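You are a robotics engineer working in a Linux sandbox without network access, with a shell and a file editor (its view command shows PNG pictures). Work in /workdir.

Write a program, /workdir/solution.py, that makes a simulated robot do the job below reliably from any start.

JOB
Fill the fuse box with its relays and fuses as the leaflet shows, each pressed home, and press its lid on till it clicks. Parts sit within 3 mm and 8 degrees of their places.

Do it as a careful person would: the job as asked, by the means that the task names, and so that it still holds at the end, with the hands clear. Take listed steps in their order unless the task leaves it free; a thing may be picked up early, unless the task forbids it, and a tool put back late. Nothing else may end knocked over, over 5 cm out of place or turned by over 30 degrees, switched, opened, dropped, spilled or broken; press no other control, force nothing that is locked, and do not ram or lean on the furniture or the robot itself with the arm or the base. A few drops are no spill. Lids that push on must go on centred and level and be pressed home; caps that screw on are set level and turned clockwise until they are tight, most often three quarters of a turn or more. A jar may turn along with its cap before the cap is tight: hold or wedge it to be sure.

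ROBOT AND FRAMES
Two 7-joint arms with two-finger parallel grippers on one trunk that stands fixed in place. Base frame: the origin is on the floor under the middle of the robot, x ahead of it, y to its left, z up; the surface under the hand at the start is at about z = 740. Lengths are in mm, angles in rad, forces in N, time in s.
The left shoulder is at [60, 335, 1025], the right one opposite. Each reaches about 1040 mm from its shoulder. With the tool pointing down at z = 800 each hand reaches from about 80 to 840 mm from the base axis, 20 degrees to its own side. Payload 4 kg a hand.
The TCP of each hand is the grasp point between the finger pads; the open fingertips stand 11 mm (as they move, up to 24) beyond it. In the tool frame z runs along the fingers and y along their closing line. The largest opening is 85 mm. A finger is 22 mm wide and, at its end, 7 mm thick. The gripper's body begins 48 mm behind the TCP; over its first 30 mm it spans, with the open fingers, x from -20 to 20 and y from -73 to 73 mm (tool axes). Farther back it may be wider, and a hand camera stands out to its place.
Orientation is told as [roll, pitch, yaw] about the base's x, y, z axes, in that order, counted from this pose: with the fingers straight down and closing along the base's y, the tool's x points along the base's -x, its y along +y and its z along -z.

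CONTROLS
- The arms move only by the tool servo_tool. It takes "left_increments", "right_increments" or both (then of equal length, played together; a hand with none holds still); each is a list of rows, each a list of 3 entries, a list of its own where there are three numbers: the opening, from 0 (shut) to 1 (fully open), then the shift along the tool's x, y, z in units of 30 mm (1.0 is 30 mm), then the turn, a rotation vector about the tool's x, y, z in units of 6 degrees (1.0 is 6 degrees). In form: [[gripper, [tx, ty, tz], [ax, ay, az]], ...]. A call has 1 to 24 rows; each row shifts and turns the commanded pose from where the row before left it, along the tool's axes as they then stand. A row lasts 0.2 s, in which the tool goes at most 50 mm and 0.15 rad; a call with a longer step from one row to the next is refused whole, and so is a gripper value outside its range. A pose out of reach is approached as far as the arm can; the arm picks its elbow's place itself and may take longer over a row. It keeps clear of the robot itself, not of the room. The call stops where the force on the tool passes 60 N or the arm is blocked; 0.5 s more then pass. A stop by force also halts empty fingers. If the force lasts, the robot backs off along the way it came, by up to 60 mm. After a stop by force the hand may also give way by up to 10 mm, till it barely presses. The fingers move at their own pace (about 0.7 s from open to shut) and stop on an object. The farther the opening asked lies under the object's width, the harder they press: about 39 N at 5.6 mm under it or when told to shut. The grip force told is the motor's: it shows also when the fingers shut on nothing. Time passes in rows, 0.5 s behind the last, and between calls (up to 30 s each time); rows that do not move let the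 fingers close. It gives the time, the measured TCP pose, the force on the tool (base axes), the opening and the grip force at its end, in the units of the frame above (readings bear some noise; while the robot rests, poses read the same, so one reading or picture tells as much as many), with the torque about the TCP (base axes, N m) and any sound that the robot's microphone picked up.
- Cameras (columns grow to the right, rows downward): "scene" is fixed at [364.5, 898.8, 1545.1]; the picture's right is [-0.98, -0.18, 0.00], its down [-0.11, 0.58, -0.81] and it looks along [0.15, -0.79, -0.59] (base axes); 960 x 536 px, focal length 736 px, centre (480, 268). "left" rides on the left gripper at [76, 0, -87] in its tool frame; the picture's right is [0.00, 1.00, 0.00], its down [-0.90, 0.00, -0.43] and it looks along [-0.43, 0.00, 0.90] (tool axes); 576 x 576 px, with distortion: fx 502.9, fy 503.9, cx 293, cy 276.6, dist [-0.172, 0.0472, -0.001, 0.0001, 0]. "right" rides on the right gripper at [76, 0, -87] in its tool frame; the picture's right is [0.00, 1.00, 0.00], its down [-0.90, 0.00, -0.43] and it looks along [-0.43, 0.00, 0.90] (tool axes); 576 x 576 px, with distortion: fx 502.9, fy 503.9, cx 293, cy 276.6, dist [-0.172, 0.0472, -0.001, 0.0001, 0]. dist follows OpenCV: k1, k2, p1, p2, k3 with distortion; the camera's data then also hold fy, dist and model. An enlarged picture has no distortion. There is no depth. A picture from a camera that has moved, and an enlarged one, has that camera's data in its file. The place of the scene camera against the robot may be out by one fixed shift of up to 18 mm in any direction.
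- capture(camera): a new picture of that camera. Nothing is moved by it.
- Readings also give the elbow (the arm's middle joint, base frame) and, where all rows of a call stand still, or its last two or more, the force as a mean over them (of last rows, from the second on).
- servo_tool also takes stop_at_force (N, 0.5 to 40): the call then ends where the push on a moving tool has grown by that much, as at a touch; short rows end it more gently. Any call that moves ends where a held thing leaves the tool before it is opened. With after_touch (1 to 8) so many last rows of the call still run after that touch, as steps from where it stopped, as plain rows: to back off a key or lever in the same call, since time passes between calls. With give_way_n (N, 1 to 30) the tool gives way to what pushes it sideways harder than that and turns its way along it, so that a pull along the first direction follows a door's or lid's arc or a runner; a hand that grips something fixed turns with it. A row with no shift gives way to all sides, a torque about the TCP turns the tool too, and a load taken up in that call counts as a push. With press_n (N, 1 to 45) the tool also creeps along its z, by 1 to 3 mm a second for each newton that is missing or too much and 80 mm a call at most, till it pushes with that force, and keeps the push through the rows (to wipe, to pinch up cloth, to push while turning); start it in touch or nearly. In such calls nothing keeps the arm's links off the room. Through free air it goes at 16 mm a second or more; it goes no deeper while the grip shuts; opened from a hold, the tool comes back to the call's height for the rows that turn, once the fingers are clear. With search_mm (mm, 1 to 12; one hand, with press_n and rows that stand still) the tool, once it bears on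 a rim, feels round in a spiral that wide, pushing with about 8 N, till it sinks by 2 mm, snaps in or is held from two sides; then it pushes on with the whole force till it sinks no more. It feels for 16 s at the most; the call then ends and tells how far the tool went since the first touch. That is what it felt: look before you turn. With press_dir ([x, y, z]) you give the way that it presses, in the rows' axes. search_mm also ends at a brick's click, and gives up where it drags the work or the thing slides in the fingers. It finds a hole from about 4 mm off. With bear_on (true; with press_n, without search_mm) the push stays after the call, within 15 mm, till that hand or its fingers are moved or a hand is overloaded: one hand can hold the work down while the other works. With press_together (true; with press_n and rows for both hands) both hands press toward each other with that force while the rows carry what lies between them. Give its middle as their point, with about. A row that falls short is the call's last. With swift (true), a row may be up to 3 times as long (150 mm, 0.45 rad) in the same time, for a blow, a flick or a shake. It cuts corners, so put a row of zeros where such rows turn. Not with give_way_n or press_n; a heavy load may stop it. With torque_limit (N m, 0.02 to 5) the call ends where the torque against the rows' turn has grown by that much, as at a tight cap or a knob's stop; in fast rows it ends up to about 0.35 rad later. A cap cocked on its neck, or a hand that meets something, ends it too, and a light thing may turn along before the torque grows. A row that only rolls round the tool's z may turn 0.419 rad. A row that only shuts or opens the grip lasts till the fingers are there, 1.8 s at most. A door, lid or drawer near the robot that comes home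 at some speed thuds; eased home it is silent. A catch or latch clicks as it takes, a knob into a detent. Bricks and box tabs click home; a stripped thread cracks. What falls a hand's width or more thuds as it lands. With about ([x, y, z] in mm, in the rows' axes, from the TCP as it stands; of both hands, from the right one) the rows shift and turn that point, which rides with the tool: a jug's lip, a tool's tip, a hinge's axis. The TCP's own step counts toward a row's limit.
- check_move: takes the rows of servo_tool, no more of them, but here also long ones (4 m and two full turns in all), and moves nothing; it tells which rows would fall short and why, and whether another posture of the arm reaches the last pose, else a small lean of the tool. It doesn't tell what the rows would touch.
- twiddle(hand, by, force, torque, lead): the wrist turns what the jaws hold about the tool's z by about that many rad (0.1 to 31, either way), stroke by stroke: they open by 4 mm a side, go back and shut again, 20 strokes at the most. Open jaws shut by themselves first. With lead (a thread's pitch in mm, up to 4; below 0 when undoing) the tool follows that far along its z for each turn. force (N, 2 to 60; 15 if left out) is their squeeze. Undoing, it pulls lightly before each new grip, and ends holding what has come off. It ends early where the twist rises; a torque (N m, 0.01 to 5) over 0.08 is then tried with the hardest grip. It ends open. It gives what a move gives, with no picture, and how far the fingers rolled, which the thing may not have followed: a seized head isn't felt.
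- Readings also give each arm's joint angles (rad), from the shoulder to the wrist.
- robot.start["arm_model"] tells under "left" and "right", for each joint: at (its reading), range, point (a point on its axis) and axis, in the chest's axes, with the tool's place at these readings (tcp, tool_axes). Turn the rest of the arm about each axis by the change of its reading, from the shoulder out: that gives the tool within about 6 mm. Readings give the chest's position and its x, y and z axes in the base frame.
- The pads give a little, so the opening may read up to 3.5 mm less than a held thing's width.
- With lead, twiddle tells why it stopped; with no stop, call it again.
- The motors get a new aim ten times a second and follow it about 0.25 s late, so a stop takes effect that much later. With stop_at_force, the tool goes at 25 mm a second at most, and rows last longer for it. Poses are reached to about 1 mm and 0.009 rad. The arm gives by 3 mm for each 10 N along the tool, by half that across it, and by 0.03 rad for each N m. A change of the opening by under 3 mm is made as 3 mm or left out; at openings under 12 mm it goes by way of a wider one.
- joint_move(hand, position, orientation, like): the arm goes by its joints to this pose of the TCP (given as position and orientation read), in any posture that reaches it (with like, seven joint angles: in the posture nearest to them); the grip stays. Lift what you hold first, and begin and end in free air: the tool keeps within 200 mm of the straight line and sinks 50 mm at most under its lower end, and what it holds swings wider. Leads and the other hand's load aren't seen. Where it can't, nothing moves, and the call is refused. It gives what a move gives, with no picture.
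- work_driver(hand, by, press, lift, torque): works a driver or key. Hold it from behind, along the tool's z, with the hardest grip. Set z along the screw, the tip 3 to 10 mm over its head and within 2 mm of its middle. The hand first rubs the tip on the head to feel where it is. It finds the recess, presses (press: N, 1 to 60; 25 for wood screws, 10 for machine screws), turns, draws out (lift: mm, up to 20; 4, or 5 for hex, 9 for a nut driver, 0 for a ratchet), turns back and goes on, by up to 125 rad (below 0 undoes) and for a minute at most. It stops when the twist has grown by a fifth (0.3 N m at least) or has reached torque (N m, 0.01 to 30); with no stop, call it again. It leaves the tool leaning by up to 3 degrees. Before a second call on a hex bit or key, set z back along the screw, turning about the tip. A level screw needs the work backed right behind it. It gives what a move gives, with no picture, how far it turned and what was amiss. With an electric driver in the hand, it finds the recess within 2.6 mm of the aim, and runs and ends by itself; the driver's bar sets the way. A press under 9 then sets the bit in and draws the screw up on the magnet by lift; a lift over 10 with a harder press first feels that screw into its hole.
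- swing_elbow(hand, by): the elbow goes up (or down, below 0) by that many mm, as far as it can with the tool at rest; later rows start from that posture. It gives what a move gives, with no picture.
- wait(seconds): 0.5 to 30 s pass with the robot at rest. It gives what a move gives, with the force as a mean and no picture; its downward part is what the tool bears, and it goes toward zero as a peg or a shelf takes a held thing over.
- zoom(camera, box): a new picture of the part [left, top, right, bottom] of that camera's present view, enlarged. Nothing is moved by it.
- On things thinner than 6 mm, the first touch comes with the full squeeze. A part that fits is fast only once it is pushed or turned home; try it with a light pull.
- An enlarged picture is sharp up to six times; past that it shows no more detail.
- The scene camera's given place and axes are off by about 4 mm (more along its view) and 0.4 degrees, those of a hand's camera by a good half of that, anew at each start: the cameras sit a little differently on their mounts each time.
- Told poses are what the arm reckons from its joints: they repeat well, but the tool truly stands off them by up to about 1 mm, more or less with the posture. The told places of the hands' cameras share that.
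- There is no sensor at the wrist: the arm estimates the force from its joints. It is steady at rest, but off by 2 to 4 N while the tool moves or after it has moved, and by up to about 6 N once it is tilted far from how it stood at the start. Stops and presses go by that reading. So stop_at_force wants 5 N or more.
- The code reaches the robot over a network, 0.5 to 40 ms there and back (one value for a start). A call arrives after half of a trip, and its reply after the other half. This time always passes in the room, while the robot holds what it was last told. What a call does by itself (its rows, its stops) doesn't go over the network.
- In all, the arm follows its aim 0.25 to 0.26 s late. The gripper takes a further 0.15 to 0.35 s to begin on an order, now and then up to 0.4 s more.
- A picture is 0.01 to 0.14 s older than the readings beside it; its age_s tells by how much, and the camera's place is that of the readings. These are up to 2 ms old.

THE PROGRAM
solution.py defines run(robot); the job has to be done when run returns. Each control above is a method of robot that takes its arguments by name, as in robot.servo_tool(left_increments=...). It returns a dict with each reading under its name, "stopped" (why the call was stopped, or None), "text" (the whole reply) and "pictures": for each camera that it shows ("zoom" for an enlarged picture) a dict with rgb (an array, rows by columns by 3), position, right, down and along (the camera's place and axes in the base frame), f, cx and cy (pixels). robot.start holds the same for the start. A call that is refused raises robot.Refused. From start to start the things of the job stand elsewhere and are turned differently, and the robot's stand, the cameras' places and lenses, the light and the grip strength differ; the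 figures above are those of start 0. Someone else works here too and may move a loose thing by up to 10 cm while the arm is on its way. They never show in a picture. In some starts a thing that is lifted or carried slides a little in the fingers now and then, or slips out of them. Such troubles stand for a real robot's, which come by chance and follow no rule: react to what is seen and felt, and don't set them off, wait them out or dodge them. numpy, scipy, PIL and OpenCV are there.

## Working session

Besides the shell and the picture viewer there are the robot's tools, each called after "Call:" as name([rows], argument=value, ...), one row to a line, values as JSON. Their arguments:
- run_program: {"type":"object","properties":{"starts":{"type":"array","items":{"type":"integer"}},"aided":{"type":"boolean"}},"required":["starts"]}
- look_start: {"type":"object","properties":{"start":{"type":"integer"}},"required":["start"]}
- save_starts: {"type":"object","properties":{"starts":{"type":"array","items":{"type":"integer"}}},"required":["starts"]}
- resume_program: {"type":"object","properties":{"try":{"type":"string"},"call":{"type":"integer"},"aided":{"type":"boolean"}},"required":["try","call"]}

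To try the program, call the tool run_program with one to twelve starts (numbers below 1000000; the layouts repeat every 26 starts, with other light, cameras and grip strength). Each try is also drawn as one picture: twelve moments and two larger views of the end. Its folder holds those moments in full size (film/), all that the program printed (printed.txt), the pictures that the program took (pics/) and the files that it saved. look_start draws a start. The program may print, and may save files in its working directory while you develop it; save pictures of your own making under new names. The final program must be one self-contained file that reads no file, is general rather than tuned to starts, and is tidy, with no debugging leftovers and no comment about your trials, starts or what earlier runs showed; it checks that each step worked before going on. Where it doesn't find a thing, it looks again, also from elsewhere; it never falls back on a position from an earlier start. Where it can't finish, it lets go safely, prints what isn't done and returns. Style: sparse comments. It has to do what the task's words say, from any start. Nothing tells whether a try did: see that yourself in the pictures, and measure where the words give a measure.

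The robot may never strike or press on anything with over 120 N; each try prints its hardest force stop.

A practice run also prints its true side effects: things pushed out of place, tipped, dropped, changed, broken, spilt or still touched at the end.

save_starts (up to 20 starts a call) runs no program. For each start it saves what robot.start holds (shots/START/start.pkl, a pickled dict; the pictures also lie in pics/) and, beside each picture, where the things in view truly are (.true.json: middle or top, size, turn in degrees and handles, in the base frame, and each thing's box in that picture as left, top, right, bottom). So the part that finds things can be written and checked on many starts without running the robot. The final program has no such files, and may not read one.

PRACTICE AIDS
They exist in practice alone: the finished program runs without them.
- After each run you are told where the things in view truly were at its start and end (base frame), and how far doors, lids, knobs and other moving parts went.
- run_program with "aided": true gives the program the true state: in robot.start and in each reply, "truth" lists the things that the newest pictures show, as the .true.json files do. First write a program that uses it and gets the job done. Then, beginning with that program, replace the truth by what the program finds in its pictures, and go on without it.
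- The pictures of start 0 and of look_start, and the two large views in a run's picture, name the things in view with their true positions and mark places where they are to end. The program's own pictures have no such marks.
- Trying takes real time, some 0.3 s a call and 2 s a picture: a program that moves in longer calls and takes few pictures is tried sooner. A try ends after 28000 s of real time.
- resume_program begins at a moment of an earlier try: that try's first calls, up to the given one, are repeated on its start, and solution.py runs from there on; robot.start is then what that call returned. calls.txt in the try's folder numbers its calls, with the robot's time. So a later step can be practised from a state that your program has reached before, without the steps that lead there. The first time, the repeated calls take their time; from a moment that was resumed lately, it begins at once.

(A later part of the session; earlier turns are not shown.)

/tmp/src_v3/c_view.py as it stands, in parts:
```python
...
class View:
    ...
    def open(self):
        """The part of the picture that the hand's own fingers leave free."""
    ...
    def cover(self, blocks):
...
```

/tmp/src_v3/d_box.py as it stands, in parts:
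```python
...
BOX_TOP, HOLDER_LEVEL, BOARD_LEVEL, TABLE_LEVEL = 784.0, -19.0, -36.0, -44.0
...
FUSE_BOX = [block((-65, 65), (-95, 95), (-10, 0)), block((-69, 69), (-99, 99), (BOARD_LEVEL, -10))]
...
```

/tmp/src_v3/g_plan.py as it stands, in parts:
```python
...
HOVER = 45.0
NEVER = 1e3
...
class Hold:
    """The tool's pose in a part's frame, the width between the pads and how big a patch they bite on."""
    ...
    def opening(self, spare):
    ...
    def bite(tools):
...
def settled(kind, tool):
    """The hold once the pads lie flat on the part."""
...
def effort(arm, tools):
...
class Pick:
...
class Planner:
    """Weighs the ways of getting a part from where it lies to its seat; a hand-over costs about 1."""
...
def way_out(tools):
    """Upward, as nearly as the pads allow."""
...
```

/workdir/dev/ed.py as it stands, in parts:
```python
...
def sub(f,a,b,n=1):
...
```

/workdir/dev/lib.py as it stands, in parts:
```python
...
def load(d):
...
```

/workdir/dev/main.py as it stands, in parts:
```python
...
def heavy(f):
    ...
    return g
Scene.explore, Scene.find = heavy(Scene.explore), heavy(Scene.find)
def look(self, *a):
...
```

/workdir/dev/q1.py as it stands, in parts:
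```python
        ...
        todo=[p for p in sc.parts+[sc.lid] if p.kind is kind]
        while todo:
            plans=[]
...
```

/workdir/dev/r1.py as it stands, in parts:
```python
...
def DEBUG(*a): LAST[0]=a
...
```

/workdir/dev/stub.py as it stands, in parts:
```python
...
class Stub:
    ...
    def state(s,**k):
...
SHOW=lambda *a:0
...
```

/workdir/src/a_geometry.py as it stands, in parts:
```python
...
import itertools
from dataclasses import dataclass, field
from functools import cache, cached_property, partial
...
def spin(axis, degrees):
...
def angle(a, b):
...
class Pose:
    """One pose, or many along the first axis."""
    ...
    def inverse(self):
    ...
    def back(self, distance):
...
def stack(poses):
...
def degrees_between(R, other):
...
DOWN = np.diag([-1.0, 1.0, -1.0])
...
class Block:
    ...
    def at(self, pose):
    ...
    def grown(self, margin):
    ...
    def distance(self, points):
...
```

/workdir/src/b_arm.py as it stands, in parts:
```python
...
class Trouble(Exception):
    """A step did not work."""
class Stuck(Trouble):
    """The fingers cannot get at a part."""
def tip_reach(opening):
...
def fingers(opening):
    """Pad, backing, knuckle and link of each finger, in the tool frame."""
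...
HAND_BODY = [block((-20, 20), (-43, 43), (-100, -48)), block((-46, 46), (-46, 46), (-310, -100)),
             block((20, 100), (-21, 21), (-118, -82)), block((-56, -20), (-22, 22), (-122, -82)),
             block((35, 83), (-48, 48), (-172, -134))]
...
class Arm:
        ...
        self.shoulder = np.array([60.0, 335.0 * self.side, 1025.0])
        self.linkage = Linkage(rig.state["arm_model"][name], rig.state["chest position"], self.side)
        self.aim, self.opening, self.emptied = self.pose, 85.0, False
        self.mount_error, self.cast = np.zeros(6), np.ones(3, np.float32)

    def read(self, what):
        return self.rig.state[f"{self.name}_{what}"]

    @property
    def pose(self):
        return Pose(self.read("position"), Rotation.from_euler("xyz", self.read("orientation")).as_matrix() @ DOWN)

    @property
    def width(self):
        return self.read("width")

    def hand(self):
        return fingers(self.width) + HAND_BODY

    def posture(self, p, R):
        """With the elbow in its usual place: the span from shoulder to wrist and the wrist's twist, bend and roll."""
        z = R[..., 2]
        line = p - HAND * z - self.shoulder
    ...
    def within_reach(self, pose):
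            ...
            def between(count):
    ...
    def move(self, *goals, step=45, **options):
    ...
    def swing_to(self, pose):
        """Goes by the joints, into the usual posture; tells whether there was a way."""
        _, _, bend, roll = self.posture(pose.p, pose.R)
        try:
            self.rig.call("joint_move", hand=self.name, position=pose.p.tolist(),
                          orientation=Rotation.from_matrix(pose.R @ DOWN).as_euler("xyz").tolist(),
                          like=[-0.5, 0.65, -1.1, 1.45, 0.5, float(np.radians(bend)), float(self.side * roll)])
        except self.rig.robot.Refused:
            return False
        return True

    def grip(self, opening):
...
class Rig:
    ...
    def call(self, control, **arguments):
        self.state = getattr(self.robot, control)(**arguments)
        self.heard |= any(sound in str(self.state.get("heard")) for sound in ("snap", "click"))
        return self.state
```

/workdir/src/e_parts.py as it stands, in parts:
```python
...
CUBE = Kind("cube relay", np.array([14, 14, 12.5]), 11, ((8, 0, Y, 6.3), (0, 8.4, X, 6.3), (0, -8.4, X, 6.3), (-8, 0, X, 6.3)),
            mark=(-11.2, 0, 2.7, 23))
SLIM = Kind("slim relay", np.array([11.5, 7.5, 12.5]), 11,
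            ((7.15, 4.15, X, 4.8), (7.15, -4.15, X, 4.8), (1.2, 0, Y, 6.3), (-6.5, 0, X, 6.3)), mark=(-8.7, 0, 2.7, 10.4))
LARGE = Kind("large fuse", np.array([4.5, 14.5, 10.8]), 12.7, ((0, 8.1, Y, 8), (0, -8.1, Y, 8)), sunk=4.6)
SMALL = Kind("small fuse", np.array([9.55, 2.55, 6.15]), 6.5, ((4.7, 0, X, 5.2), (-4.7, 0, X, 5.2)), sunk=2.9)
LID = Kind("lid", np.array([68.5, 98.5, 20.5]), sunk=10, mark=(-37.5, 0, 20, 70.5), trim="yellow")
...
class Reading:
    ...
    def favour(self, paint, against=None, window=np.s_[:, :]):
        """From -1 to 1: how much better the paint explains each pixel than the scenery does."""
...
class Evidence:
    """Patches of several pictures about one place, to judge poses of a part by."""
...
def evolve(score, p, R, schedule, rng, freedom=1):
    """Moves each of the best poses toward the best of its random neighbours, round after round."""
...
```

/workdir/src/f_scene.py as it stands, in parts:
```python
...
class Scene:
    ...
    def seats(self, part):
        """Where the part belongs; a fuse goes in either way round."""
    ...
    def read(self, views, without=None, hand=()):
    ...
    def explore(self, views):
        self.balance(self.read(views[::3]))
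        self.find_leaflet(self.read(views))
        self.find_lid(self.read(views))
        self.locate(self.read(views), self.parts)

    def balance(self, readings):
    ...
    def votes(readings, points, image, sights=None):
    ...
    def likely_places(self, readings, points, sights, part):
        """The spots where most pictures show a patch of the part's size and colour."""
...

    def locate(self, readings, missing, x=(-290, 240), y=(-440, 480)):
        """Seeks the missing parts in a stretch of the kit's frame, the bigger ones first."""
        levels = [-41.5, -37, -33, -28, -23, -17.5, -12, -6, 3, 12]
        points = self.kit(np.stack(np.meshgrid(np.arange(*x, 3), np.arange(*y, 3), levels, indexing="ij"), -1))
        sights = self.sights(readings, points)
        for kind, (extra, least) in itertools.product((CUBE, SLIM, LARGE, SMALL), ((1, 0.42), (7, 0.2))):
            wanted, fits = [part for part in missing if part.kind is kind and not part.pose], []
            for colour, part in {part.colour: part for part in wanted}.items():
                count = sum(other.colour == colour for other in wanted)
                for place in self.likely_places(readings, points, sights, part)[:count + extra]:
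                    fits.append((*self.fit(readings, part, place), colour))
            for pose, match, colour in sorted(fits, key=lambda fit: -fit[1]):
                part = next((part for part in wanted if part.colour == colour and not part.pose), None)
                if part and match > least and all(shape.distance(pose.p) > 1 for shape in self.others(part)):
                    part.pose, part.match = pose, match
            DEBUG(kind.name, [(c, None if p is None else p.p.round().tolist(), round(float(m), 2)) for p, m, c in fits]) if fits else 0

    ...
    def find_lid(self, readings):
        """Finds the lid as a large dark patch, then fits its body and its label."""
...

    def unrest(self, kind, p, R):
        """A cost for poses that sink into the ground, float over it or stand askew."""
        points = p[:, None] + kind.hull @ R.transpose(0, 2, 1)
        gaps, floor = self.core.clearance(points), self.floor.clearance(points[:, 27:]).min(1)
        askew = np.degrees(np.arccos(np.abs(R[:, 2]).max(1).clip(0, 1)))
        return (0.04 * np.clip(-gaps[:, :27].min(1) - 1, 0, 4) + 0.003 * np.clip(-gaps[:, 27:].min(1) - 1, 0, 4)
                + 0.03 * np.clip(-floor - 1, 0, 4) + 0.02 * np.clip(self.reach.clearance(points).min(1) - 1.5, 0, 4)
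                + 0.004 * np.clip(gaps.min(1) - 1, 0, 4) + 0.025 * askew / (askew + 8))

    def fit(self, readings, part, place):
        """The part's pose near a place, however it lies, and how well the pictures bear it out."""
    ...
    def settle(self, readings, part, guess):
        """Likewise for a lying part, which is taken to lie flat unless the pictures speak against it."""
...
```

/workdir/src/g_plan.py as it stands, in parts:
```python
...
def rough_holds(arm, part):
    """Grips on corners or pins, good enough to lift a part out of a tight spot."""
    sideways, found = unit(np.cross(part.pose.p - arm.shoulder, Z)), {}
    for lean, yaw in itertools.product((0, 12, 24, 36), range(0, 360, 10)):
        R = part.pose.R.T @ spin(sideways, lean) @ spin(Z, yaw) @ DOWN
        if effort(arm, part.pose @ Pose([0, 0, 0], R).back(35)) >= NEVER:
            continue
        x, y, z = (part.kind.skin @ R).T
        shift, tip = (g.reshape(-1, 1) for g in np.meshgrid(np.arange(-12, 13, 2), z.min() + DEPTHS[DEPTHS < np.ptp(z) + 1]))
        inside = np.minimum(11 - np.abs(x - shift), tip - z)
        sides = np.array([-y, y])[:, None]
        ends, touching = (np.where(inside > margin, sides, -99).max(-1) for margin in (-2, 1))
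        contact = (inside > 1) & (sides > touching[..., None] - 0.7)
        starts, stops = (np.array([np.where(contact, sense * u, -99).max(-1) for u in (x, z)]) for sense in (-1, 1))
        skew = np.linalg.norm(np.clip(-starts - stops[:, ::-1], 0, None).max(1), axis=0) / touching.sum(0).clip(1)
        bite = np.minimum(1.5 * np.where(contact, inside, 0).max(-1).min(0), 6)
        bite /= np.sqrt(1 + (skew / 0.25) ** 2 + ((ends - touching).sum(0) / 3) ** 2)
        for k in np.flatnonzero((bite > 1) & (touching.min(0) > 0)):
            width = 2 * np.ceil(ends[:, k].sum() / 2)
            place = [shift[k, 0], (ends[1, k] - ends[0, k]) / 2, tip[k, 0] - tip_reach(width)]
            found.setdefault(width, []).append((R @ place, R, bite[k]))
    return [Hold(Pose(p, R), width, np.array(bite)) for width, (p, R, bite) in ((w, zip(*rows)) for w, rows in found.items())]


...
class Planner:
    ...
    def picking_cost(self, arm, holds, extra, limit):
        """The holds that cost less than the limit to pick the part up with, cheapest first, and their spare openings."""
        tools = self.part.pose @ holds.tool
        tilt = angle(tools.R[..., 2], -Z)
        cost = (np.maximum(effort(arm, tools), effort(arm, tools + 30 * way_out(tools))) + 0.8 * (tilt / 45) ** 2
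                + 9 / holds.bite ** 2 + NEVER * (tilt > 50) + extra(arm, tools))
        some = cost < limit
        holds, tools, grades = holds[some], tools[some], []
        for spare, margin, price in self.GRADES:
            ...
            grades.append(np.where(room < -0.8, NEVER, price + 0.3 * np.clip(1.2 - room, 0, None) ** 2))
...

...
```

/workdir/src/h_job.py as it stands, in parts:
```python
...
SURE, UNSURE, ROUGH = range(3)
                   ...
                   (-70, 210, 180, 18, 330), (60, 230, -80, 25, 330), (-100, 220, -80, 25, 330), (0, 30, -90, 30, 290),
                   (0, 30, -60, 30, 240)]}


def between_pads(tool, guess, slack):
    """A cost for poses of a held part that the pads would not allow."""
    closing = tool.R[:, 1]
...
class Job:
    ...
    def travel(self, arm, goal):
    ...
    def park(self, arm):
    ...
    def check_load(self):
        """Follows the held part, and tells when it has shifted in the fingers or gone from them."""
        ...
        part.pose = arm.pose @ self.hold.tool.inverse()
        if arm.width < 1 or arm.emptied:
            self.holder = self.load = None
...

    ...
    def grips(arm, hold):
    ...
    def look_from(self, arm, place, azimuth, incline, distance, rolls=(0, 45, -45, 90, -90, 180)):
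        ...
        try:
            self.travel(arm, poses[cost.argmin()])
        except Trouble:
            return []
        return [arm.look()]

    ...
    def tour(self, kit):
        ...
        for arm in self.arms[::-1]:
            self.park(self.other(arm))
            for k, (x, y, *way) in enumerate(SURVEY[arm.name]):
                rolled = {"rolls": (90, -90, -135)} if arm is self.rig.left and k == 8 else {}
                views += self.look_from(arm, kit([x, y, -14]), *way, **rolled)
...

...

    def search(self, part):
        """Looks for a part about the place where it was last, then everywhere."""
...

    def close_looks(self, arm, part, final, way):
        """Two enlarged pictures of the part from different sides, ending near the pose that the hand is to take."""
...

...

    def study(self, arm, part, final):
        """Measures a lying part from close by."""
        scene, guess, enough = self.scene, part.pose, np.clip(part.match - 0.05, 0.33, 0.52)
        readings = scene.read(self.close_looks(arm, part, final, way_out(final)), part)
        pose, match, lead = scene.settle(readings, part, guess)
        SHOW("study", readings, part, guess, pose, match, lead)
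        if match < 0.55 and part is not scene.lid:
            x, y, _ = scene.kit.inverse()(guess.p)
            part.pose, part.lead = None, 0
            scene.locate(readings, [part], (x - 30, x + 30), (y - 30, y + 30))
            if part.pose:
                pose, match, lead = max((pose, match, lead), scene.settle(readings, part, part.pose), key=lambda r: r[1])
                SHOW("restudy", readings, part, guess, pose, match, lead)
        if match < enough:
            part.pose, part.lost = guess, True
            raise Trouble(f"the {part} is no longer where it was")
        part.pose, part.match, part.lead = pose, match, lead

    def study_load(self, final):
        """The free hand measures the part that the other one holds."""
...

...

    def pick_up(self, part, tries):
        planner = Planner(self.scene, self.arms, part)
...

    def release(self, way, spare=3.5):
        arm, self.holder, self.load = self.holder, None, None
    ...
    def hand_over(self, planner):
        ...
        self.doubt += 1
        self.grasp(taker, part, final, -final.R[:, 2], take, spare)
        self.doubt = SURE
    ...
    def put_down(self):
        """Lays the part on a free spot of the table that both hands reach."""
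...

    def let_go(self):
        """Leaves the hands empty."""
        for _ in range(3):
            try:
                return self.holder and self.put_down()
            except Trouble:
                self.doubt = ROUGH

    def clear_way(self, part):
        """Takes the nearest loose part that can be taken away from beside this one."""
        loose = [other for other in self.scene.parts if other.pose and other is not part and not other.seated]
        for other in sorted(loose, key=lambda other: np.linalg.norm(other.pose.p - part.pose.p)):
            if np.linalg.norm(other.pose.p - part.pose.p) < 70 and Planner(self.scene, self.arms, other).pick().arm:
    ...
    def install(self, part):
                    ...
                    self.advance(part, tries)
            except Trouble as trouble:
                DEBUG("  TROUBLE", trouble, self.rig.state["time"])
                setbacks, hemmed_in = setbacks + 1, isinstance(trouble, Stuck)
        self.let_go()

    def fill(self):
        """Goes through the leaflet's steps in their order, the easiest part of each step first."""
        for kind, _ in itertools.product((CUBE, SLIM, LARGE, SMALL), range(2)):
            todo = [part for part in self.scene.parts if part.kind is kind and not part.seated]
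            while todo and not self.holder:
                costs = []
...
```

```bash
cd /workdir; cp -r src /tmp/src_v4; cat dev/ed.py; cat > /tmp/e.py <<'E'
exec(open('/workdir/dev/ed.py').read())
B,F,G,H='/workdir/src/b_arm.py','/workdir/src/f_scene.py','/workdir/src/g_plan.py','/workdir/src/h_job.py'
sub(B,'''    def hand(self):
        return fingers(self.width) + HAND_BODY
''','''    @property
    def holds(self):
        return self.width > 1 and self.read("grip_force") > 1

    def hand(self):
        return fingers(self.width) + HAND_BODY
''')
sub(B,"        except self.rig.robot.Refused:\n            return False","        except Trouble:\n            return False")
sub(B,"        self.state = getattr(self.robot, control)(**arguments)\n","""        try:
            self.state = getattr(self.robot, control)(**arguments)
        except self.robot.Refused as refusal:
            raise Trouble(f"{control} was refused: {refusal}") from refusal
""")
sub(F,'''        self.find_lid(self.read(views))
        self.locate(self.read(views), self.parts)
''','''        for pose, match in self.candidates(views, self.lid):
            self.lid.pose, self.lid.match = pose, match
        self.locate(self.read(views))
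''')
between(F,"    def locate(self","    def unrest(",'''    def grid(self, x, y):
        levels = [-41.5, -37, -33, -28, -23, -17.5, -12, -6, 3, 12]
        return self.kit(np.stack(np.meshgrid(np.arange(*x, 3), np.arange(*y, 3), levels, indexing="ij"), -1))

    def vacant(self, part, pose):
        return all(shape.distance(pose.p) > 1 for shape in self.others(part))

    def locate(self, readings):
        """Seeks all the parts, the bigger and the clearer ones first."""
        points, fits = self.grid((-290, 240), (-440, 480)), []
        sights = self.sights(readings, points)
        for kind, (extra, least) in itertools.product((CUBE, SLIM, LARGE, SMALL), ((1, 0.42), (7, 0.17))):
            wanted = [part for part in self.parts if part.kind is kind and not part.pose]
            for colour, part in {part.colour: part for part in wanted}.items():
                twins = [other for other in wanted if other.colour == colour]
                for place in self.likely_places(readings, points, sights, part)[:len(twins) + extra]:
                    fits.append((*self.fit(readings, part, place), twins))
            for pose, match, twins in sorted(fits, key=lambda fit: -fit[1]):
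                part = next((part for part in twins if not part.pose), None)
                if part and match > least and self.vacant(part, pose):
                    part.pose, part.match = pose, match
        DEBUG("found", [(str(p), p.pose and p.pose.p.round().tolist(), round(float(p.match), 2)) for p in self.parts + [self.lid]])

    def candidates(self, views, part, place=None, reach=135):
        """The poses that a part may have about a place, with their matches, the best first."""
        if len(views) < 2:
            return []
        readings = self.read(views, part)
        if part is self.lid:
            return self.fit_lid(readings)
        points = self.grid(*(self.kit.inverse()(place)[:2, None] + [-reach, reach]))
        spots = self.likely_places(readings, points, self.sights(readings, points), part)
        fits = sorted((self.fit(readings, part, spot) for spot in spots[:5]), key=lambda fit: -fit[1])
        DEBUG("    candidates", [(p and p.p.round().tolist(), round(float(m), 2)) for p, m in fits])
        return [(pose, match) for pose, match in fits[:2] if match > 0.1 and self.vacant(part, pose)]

    def fit_lid(self, readings):
        """Finds the lid as a large dark patch, then fits its body and its label."""
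        x, y = np.arange(-290, 280, 4), np.arange(-560, 520, 4)
        points = self.kit(np.stack(np.meshgrid(x, y, BOARD_LEVEL + 2 * LID.half[2], indexing="ij"), -1)[:, :, 0])
        others = self.others(self.lid) + [b.at(self.kit).grown(3) for b in FUSE_BOX]
        dark = self.votes(readings, points, lambda r: np.minimum(r.favour("black"), 1 - r.view.cover(others)))
        place = points[np.unravel_index(cv2.blur(dark, (30, 30)).argmax(), dark.shape)] - Z * LID.half[2]
        evidence = Evidence(readings, self.lid, place, 1.0, others)
        if evidence.count < 2:
            return []
        R = spin(Z, self.rng.uniform(0, 360, 3000))
        score = partial(evidence.score, trim=True, penalty=lambda p, R: 0.01 * (np.abs(p[:, 2] - place[2]) + angle(R[..., 2], Z)))
        p, R = evolve(score, place + self.rng.normal(0, [20, 20, 0], (len(R), 3)), R,
                      [(keep, 5 * s, 0.04 * s) for keep, s in ((30, 1), (20, 1), (10, 0.7), (6, 0.5), (3, 0.3), (1, 0.2))], self.rng)
        pose = Pose(p[0], R[0])
        match = evidence.match(pose)
        return [(pose, match)] if match > 0.35 else []

''')
sub(G,"bite = np.minimum(1.5 * np.where","bite = np.minimum(1.25 * np.where")
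sub(G,"                + 9 / holds.bite ** 2 + NEVER","                + 9 / (holds.bite - 0.8 * (holds.width < 7)) ** 2 + NEVER")
between(H,"    def search(self","    def close_looks(",'''    def overhead(self, place):
        """The arm that best reaches over a place, and a pose for it there."""
        tools = Pose(place, spin(Z, range(0, 360, 30)) @ DOWN).back(25)
        costs = [effort(arm, tools) + degrees_between(tools.R, arm.pose.R) / 300 + np.linalg.norm(place - arm.shoulder) / 100
                 for arm in self.arms]
        which, yaw = np.unravel_index(np.argmin(costs), np.shape(costs))
        return self.arms[which], tools[yaw]

    def search(self, part):
        """Looks for a part stretch by stretch, beginning where it was last."""
        scene = self.scene
        last = part.pose.p if part.pose else scene.kit([-50, 180, 0])
        places = [last[:2]] + sorted(STRETCHES, key=lambda place: np.linalg.norm(place - last[:2]))
        for place in np.c_[places, [BOX_TOP - 30] * len(places)]:
            part.pose, arm = None, self.overhead(place)[0]
            self.park(self.other(arm))
            home = np.degrees(np.arctan2(*(place - arm.shoulder)[1::-1]))
            views = [view for azimuth, *way in ROUND for view in self.look_from(arm, place, home + azimuth, *way)]
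            for part.pose, part.match in scene.candidates(views, part, place):
                part.lead, part.lost = 0, False
                with suppress(Trouble):
                    arm, final = self.overhead(part.pose.p)
                    return self.study(arm, part, final)
        part.pose = None
        raise Trouble(f"the {part} is not in sight")

''')
between(H,"    def study(self","    def study_load(",'''    def study(self, arm, part, final):
        """Measures a lying part from close by."""
        scene, guess, enough = self.scene, part.pose, np.clip(part.match - 0.05, 0.36, 0.52)
        self.park(self.other(arm))
        views = self.close_looks(arm, part, final, way_out(final))
        readings = scene.read(views, part)
        pose, match, lead = scene.settle(readings, part, guess)
        SHOW("study", readings, part, guess, pose, match, lead)
        if match < 0.55 and part is not scene.lid:
            part.lead = 0
            for other, _ in scene.candidates(views, part, guess.p, 30)[:1]:
                pose, match, lead = max((pose, match, lead), scene.settle(readings, part, other), key=lambda fit: fit[1])
                SHOW("restudy", readings, part, guess, pose, match, lead)
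        if match < enough:
            part.lost = True
            raise Trouble(f"the {part} is no longer where it was")
        part.pose, part.match, part.lead = pose, match, lead

''')
between(H,"    def pick_up(self","    def release(",'''    def choose(self, part, tries):
        """Plans how to pick a part up, and corrects the plan by a close look from there."""
        planner, shunned = Planner(self.scene, self.arms, part), partial(self.shunned, tries)
        pick = planner.pick(shunned)
        for _ in range(3):
            arm, planned = (pick.arm, part.pose @ pick.hold.tool) if pick.arm else self.overhead(part.pose.p)
            self.study(arm, part, planned)
            pick = planner.pick(lambda hand, tools: shunned(hand, tools) + (hand is not arm)
                                + degrees_between(tools.R, planned.R) / 200)
            if not pick.arm:
                raise Stuck(f"there is no room to take the {part}")
            if pick.arm is arm and degrees_between((part.pose @ pick.hold.tool).R, planned.R) < 50:
                break
        return pick

    def pick_up(self, part, tries):
        pick = self.choose(part, tries)
        arm, final = pick.arm, part.pose @ pick.hold.tool
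        way = way_out(final)
        DEBUG("  pick", arm.name, round(pick.cost, 1), "rough" * pick.rough, "w", pick.hold.width, "bite", pick.hold.bite.round(1), "spare", pick.spare, "tilt", angle(final.R[:, 2], -Z).round())
        tries.append((arm, final))
        self.park(self.other(arm))
        self.grasp(arm, part, final + way * -np.clip(4 - pick.hold.bite, 0, 1), way, pick, self.pinch)
        self.doubt = ROUGH if pick.rough or pick.hold.bite < 2.3 else SURE
        if not arm.move(arm.pose + 18 * way, step=4, stop_at_force=25) or not arm.holds:
            self.release(way)
            raise Trouble(f"the {part} does not come along")
        arm.move(arm.within_reach(arm.pose + Z * 35))
        self.check_load()

    @staticmethod
    def shunned(tries, arm, tools):
        """A cost for holds like those that have failed."""
        return sum((hand is arm) * np.exp(-(degrees_between(tools.R, pose.R) / 20) ** 2 - np.sum((tools.p - pose.p) ** 2, 1) / 16)
                   for hand, pose in tries)

    @staticmethod
    def pinch(part, pick):
        """Closes the more gently the less the pads bite on, as a hard squeeze would shoot the part out."""
        arm, hold = pick.arm, pick.hold
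        firm = hold.width < 7 or hold.bite > 4.5 and not pick.rough
        arm.grip(0 if firm else max(hold.width - max(0.06 * hold.bite * part.kind.radius, 1.3), 0))
        while arm.opening > max(hold.width - (12 if pick.rough else 2), 0) and not arm.holds:
            arm.grip(max(arm.opening - 3.2, 0))

    def grasp(self, arm, part, final, way, pick, close=None):
        """Closes a hand on the part; where it does not grip, the hand draws back."""
        hold = pick.hold
        arm.opening = hold.opening(pick.spare)
        self.travel(arm, final + 32 * way)
        arm.grip(arm.opening)
        depth = np.clip(np.max((part.pose(part.kind.skin) - final.p) @ way) + tip_reach(arm.opening) + 3, 8, 28)
        arm.move(final + depth * way, step=6)
        before = arm.pose.p - final.p - depth * way
        arm.move(final, step=4, stop_at_force=8)
        reached, force, stopped = arm.pose, arm.read("ft_force"), self.rig.state["stopped"]
        if np.linalg.norm(reached.p - final.p) < 2.4:
            close(part, pick) if close else arm.grip(0)
            DEBUG("   grasp", "off", before @ final.R, (reached.p - final.p) @ final.R, (arm.pose.p - final.p) @ final.R, "F", force, arm.read("ft_force"), "width", arm.width, "of", hold.width, "asked", round(arm.opening, 1), "grip", arm.read("grip_force"), bool(stopped))
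            if arm.holds and (pick.rough or self.grips(arm, hold)):
                tool = part.pose.inverse() @ reached
                self.holder, self.load, arm.emptied = arm, part, False
                self.hold = Hold(tool, hold.width, hold.bite) if pick.rough else settled(part.kind, tool)
                return
            arm.grip(hold.opening(pick.spare))
        DEBUG("   grasp failed", "off", before @ final.R, (reached.p - final.p) @ final.R, "F", force, bool(stopped))
        arm.move(arm.within_reach(final + 35 * way), step=12)
        raise Trouble(f"the fingers did not close on the {part}")

''')
sub(H,"self.grasp(taker, part, final, -final.R[:, 2], take, spare)","self.grasp(taker, part, final, -final.R[:, 2], Pick(cost, taker, take, spare))")
sub(H,"        if arm.width < 1 or arm.emptied:","        if not arm.holds or arm.emptied:")
sub(H,'''        self.park(self.other(arm))
        self.travel(arm, scene.seats(part)[way] @ self.hold.tool + Z * HOVER)
''','''        if arm.opening:
            arm.grip(0)
        self.park(self.other(arm))
        self.travel(arm, scene.seats(part)[way] @ self.hold.tool + Z * HOVER)
''')
between(H,"    def let_go(","    def clear_way(",'''    def let_go(self):
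        """Leaves the hands empty; at the last the part is set down right where it is."""
        for _ in range(3):
            with suppress(Trouble):
                return self.holder and self.put_down()
            self.doubt = ROUGH
        if arm := self.holder:
            arm.move(arm.pose + Z * (BOX_TOP + TABLE_LEVEL - arm.pose.p[2]), step=4, stop_at_force=6)
            self.load.pose, self.load.lost = arm.pose @ self.hold.tool.inverse(), True
            self.release(Z, 6)

''')
sub(H,'''            except Trouble as trouble:
                DEBUG("  TROUBLE", trouble, self.rig.state["time"])
                setbacks, hemmed_in = setbacks + 1, isinstance(trouble, Stuck)
''','''            except (Trouble, ValueError) as trouble:
                DEBUG("  TROUBLE", trouble, self.rig.state["time"], "" if isinstance(trouble, Trouble) else "BUG " + __import__("traceback").format_exc())
                setbacks, hemmed_in = setbacks + (1 if part.pose else 8), isinstance(trouble, Stuck)
''')
sub(H,"(CUBE, SLIM, LARGE, SMALL), range(2)):","(CUBE, SLIM, LARGE, SMALL), range(3)):")
sub(H,"            while todo and not self.holder:","            while todo:")
sub(H,'''(0, 30, -60, 30, 240)]}
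''','''(0, 30, -60, 30, 240)]}
# To search: the middles of the table's stretches, and the azimuths, inclines and distances of the views of each.
STRETCHES = np.array(list(itertools.product((350, 570, 780), range(-500, 421, 230))))
ROUND = ((0, 35, 330), (70, 28, 330), (180, 8, 330), (-70, 28, 330), (0, 12, 280))
''')
sub('/workdir/src/a_geometry.py',"from dataclasses import","from contextlib import suppress\nfrom dataclasses import")
sub('/workdir/dev/main.py',"Scene.explore, Scene.find = heavy(Scene.explore), heavy(Scene.find)","Scene.explore = heavy(Scene.explore)")
E
python /tmp/e.py; bash dev/mk.sh; cat dev/stub.py | head -120
```

```text
import re
def sub(f,a,b,n=1):
    p='/workdir/src/'+f; s=open(p).read()
    assert s.count(a)>=1,(f,a[:60])
    assert n==0 or s.count(a)==n,(f,a[:60],s.count(a))
    open(p,'w').write(s.replace(a,b))
def between(f,a,b,new):
    p='/workdir/src/'+f; s=open(p).read()
    assert s.count(a)==1,(f,a,s.count(a))
    i=s.index(a); j=s.index(b,i+len(a)) if b else len(s)
    open(p,'w').write(s[:i]+new+s[j:])
__name__='x'; exec(open('/workdir/dev/q1.py').read())
import traceback
class Stub:
    Refused=KeyError
    def __init__(s,seed):
        st=pickle.load(open(f'/workdir/shots/{seed}/start.pkl','rb')); s.model=st['arm_model']
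        s.L={n:Linkage(s.model[n],st['chest position'],1 if n=='left' else -1) for n in('left','right')}
        s.q={n:np.array([st[n+'_joint angles']]) for n in s.L}; s.P={n:s.L[n].place(s.q[n])[0][0] for n in s.L}
        s.W={'left':85,'right':85}; s.t=0; s.want=0; s.start=s.state(arm_model=s.model,**{'chest position':st['chest position']}); s.pics=0; s.n=dict(swing=0,jm=0,short=0,elbow=0,flip=0,sw=[],u=[])
    def state(s,**k):
        d={'time':round(s.t,1),'stopped':None,**k}
        for n,P in s.P.items(): d.update({n+'_position':P.p,n+'_orientation':Rotation.from_matrix(P.R@DOWN).as_euler('xyz'),n+'_width':s.W[n],n+'_ft_force':[0,0,0],n+'_grip_force':0,n+'_joint angles':s.q[n][0]})
        return d
    def servo_tool(s,**k):
        extra={}
        for n in s.P:
            L=s.L[n]
            for g,t,r in k.get(n+'_increments',[]):
                assert np.linalg.norm(t)*30<50 and np.linalg.norm(r)*np.radians(6)<.15
                P=s.P[n]=s.P[n]@Pose(np.array(t)*30,turn(np.array(r)*np.radians(6))); s.t+=.2
                for _ in range(8):
                    s.q[n]=L.follow(s.q[n],P); F=L.place(s.q[n])[0][0]; ok=np.linalg.norm(gap_between(F,P)/np.repeat([2,.02],3))<1
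                    if ok: break
                if not ok: extra={'out of reach':1}
                if n=='right': s.n['elbow']=max(s.n['elbow'],round(-L.elbow(s.q[n])[0][0,1]))
                s.n['flip']+=s.q[n][0,5]<0
                s.W[n]=g*85 if g else (s.W[n] if s.W[n]==s.want.get(n) else s.want[n])
            if n+'_increments' in k:
                s.n['sw'].append(L.elbow(s.q[n])[1][0]); s.n['u'].append(L.unease(s.q[n])[0])
                if extra: s.P[n]=F; s.n['short']+=1; print('   !! short',n,P.p,np.degrees(s.q[n][0]).round(),[f.name for f in traceback.extract_stack()[-7:-2]])
        s.t+=.5
        return s.state(heard='snap' if k.get('stop_at_force',0)>(35 if s.t%2<1 else 29) else None,stopped='sank' if 'search_mm' in k else None,**extra)
    def swing_elbow(s,hand,by):
        qs,rs=s.L[hand].swings(s.q[hand][0]); s.t+=1.8; s.n['swing']+=1
        if len(rs): s.q[hand]=qs[[np.abs(rs-by).argmin()]]
        return s.state()
    def joint_move(s,hand,position,orientation,like):
        s.P[hand]=Pose(position,Rotation.from_euler('xyz',orientation).as_matrix()@DOWN); s.n['jm']+=1; s.t+=5
        q=np.array([like]); A=s.L[hand].place(q)[0][0]
        for t in np.r_[1:21,[20]*5]/20: q=s.L[hand].follow(q,Pose(A.p+t*(s.P[hand].p-A.p),turn(t*turn_of(s.P[hand].R@A.R.T))@A.R))
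        s.q[hand]=q; return s.state()
Arm.look=lambda self,*a: setattr(self.rig.robot,'pics',self.rig.robot.pics+1)
Scene.read=lambda *a,**k: []
Scene.refine=lambda self,r,part,guess,*a,**k:(guess,1,1)
SHOW=lambda *a:0
Job.measure_load=Job.measure_box=Job.measure_lid=lambda *a:0
_g=Job.grasp
def grasp(self,arm,part,final,way,hold,*a): self.rig.robot.want[arm.name]=hold.width-.1; return _g(self,arm,part,final,way,hold,*a)
Job.grasp=grasp
_D=DEBUG
if len(sys.argv)>2: DEBUG=lambda *a: _D(*a) if any(w in str(a[0]) for w in('TROUBLE','STUCK','travel','change',' now')) else 0
for s in map(int,sys.argv[1:]):
    rb=Stub(s); rb.want={}; job=Job(rb); job.scene=fastscene(s)[0]; t=time.time()
    sc=job.scene; job.scene=None
    def survey(): job.park(job.rig.left); job.tour(sc.kit); job.scene=sc
    job.survey=survey
    try: job.work()
    except Exception: traceback.print_exc()
    print(s,'robot time',round(rb.t),'pics',rb.pics,'cpu',round(time.time()-t),[str(p) for p in job.scene.parts+[job.scene.lid] if not p.seated],{k:np.percentile(v,[1,10,50,90,99]) if isinstance(v,list) else v for k,v in rb.n.items()},flush=True)Traceback (most recent call last):
  File "/tmp/e.py", line 3, in <module>
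    sub(B,'''    def hand(self):
    ~~~^^^^^^^^^^^^^^^^^^^^^^^^^
            return fingers(self.width) + HAND_BODY
            ^^^^^^^^^^^^^^^^^^^^^^^^^^^^^^^^^^^^^^
    ...<5 lines>...
            return fingers(self.width) + HAND_BODY
            ^^^^^^^^^^^^^^^^^^^^^^^^^^^^^^^^^^^^^^
    ''')
    ^^^^
  File "<string>", line 3, in sub
FileNotFoundError: [Errno 2] No such file or directory: '/workdir/src//workdir/src/b_arm.py'
```

```bash
cd /workdir; sed -i "s#B,F,G,H='/workdir/src/b_arm.py','/workdir/src/f_scene.py','/workdir/src/g_plan.py','/workdir/src/h_job.py'#B,F,G,H='b_arm.py','f_scene.py','g_plan.py','h_job.py'#; s#sub('/workdir/src/a_geometry.py'#sub('a_geometry.py'#; s#sub('/workdir/dev/main.py'#sub('../dev/main.py'#; s#final.p) < 2.4:#final.p) < max(2.4, 1.5 + 0.2 * hold.bite):#" /tmp/e.py
python - <<'E'
s=open('/tmp/e.py').read()
s=s.replace("""            for part.pose, part.match in scene.candidates(views, part, place):
                part.lead, part.lost = 0, False
                with suppress(Trouble):
                    arm, final = self.overhead(part.pose.p)
""","""            for pose, match in scene.candidates(views, part, place):
                part.pose, part.match, part.lead, part.lost = pose, match, 0, False
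                arm, final = self.overhead(pose.p)
                with suppress(Trouble):
""")
open('/tmp/e.py','w').write(s)
E
python /tmp/e.py; bash dev/mk.sh; grep -n "find_lid\|\.locate\|\.find(" dev/*.py | cut -c1-160; cat dev/q1.py | head -40
```

```text
dev/m1.py:15:sc.find_leaflet(Rd); rss('leaf'); sc.find_lid(Rd); rss('lid'); del Rd; Rd=sc.read(S); sc.locate(Rd,sc.parts); rss('locate'); del Rd
dev/m2.py:7:sc.find_leaflet(Rd); sc.find_lid(Rd); del Rd; Rd=sc.read(S)
dev/m2.py:8:cProfile.run('sc.locate(Rd,sc.parts)','/tmp/prof'); pstats.Stats('/tmp/prof').sort_stats('tottime').print_stats(14)
dev/p1.py:25:    lk=sc.find_leaflet(Rd); sc.find_lid(Rd); Rd=sc.read(S); sc.locate(Rd,sc.parts)
exec(open('/workdir/dev/cal.py').read())
import time
cv2.setNumThreads(1)
def fastscene(s):
    d=pickle.load(open(f'/tmp/scene{s}.pkl','rb')); up=lambda P:P and Pose(*P)
    sc=Scene(up(d['kit'])); sc.leaflet=up(d['leaflet']); sc.leaflet=sc.leaflet if sc.leaflet.R[2,2]<.99 else sc.leaflet@Pose([0,0,0],spin(Y,30)); sc.lid.pose=up(d['lid'])
    for p,(P,m) in zip(sc.parts,d['parts']): p.pose=up(P); p.match=m
    return sc,(FakeArm('left'),FakeArm('right'))
def chain(pl,pk):
    arm,hold=pk.arm,pk.hold; out=''
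    if pk.rough: return 'rough '+arm.name[0]+f' w{hold.width:.0f}'
    for _ in range(5):
        out+=arm.name[0].upper()
        c=pl.seating_cost(arm,hold[None])[0]; c2,h=pl.next_hold(arm,hold)
        if min(c,c2)>pl.DETOUR: return out+'-down'
        if c<=c2: return out+f' t{angle(hold.tool.R[:,2],-Z):.0f} w{hold.width:.0f}'
        arm,hold=pl.other(arm),h
if __name__=='__main__':
  for s in map(int,sys.argv[1:]):
    sc,arms=fastscene(s); t=time.time(); costs=[]
    for kind in (CUBE,SLIM,LARGE,SMALL,LID):
        todo=[p for p in sc.parts+[sc.lid] if p.kind is kind]
        while todo:
            plans=[]
            for p in todo:
                pl=Planner(sc,arms,p); plans.append((pl.pick(),pl,p))
                if plans[-1][0].cost<3.5: break
            pk,pl,p=min(plans,key=lambda x:x[0].cost); costs.append(pk.cost)
            if pk.cost>3.5 or len(sys.argv)==2:
                print(' ',s,p,(sc.kit.inverse()@p.pose).p.round(),'world',p.pose.p[:2].round(),'tilt',angle(p.pose.R[:,2],Z).round(),'cost',round(pk.cost,1),pk.arm and (chain(pl,pk),'bite',pk.hold.bite.round(1).item(),'sp',pk.spare,'ptilt',angle((p.pose@pk.hold.tool).R[:,2],-Z).round().item()))
            todo.remove(p); p.pose=sc.seats(p)[0]; p.seated=True
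    print(s,'t',round(time.time()-t),np.array(costs).round(1),flush=True)
```

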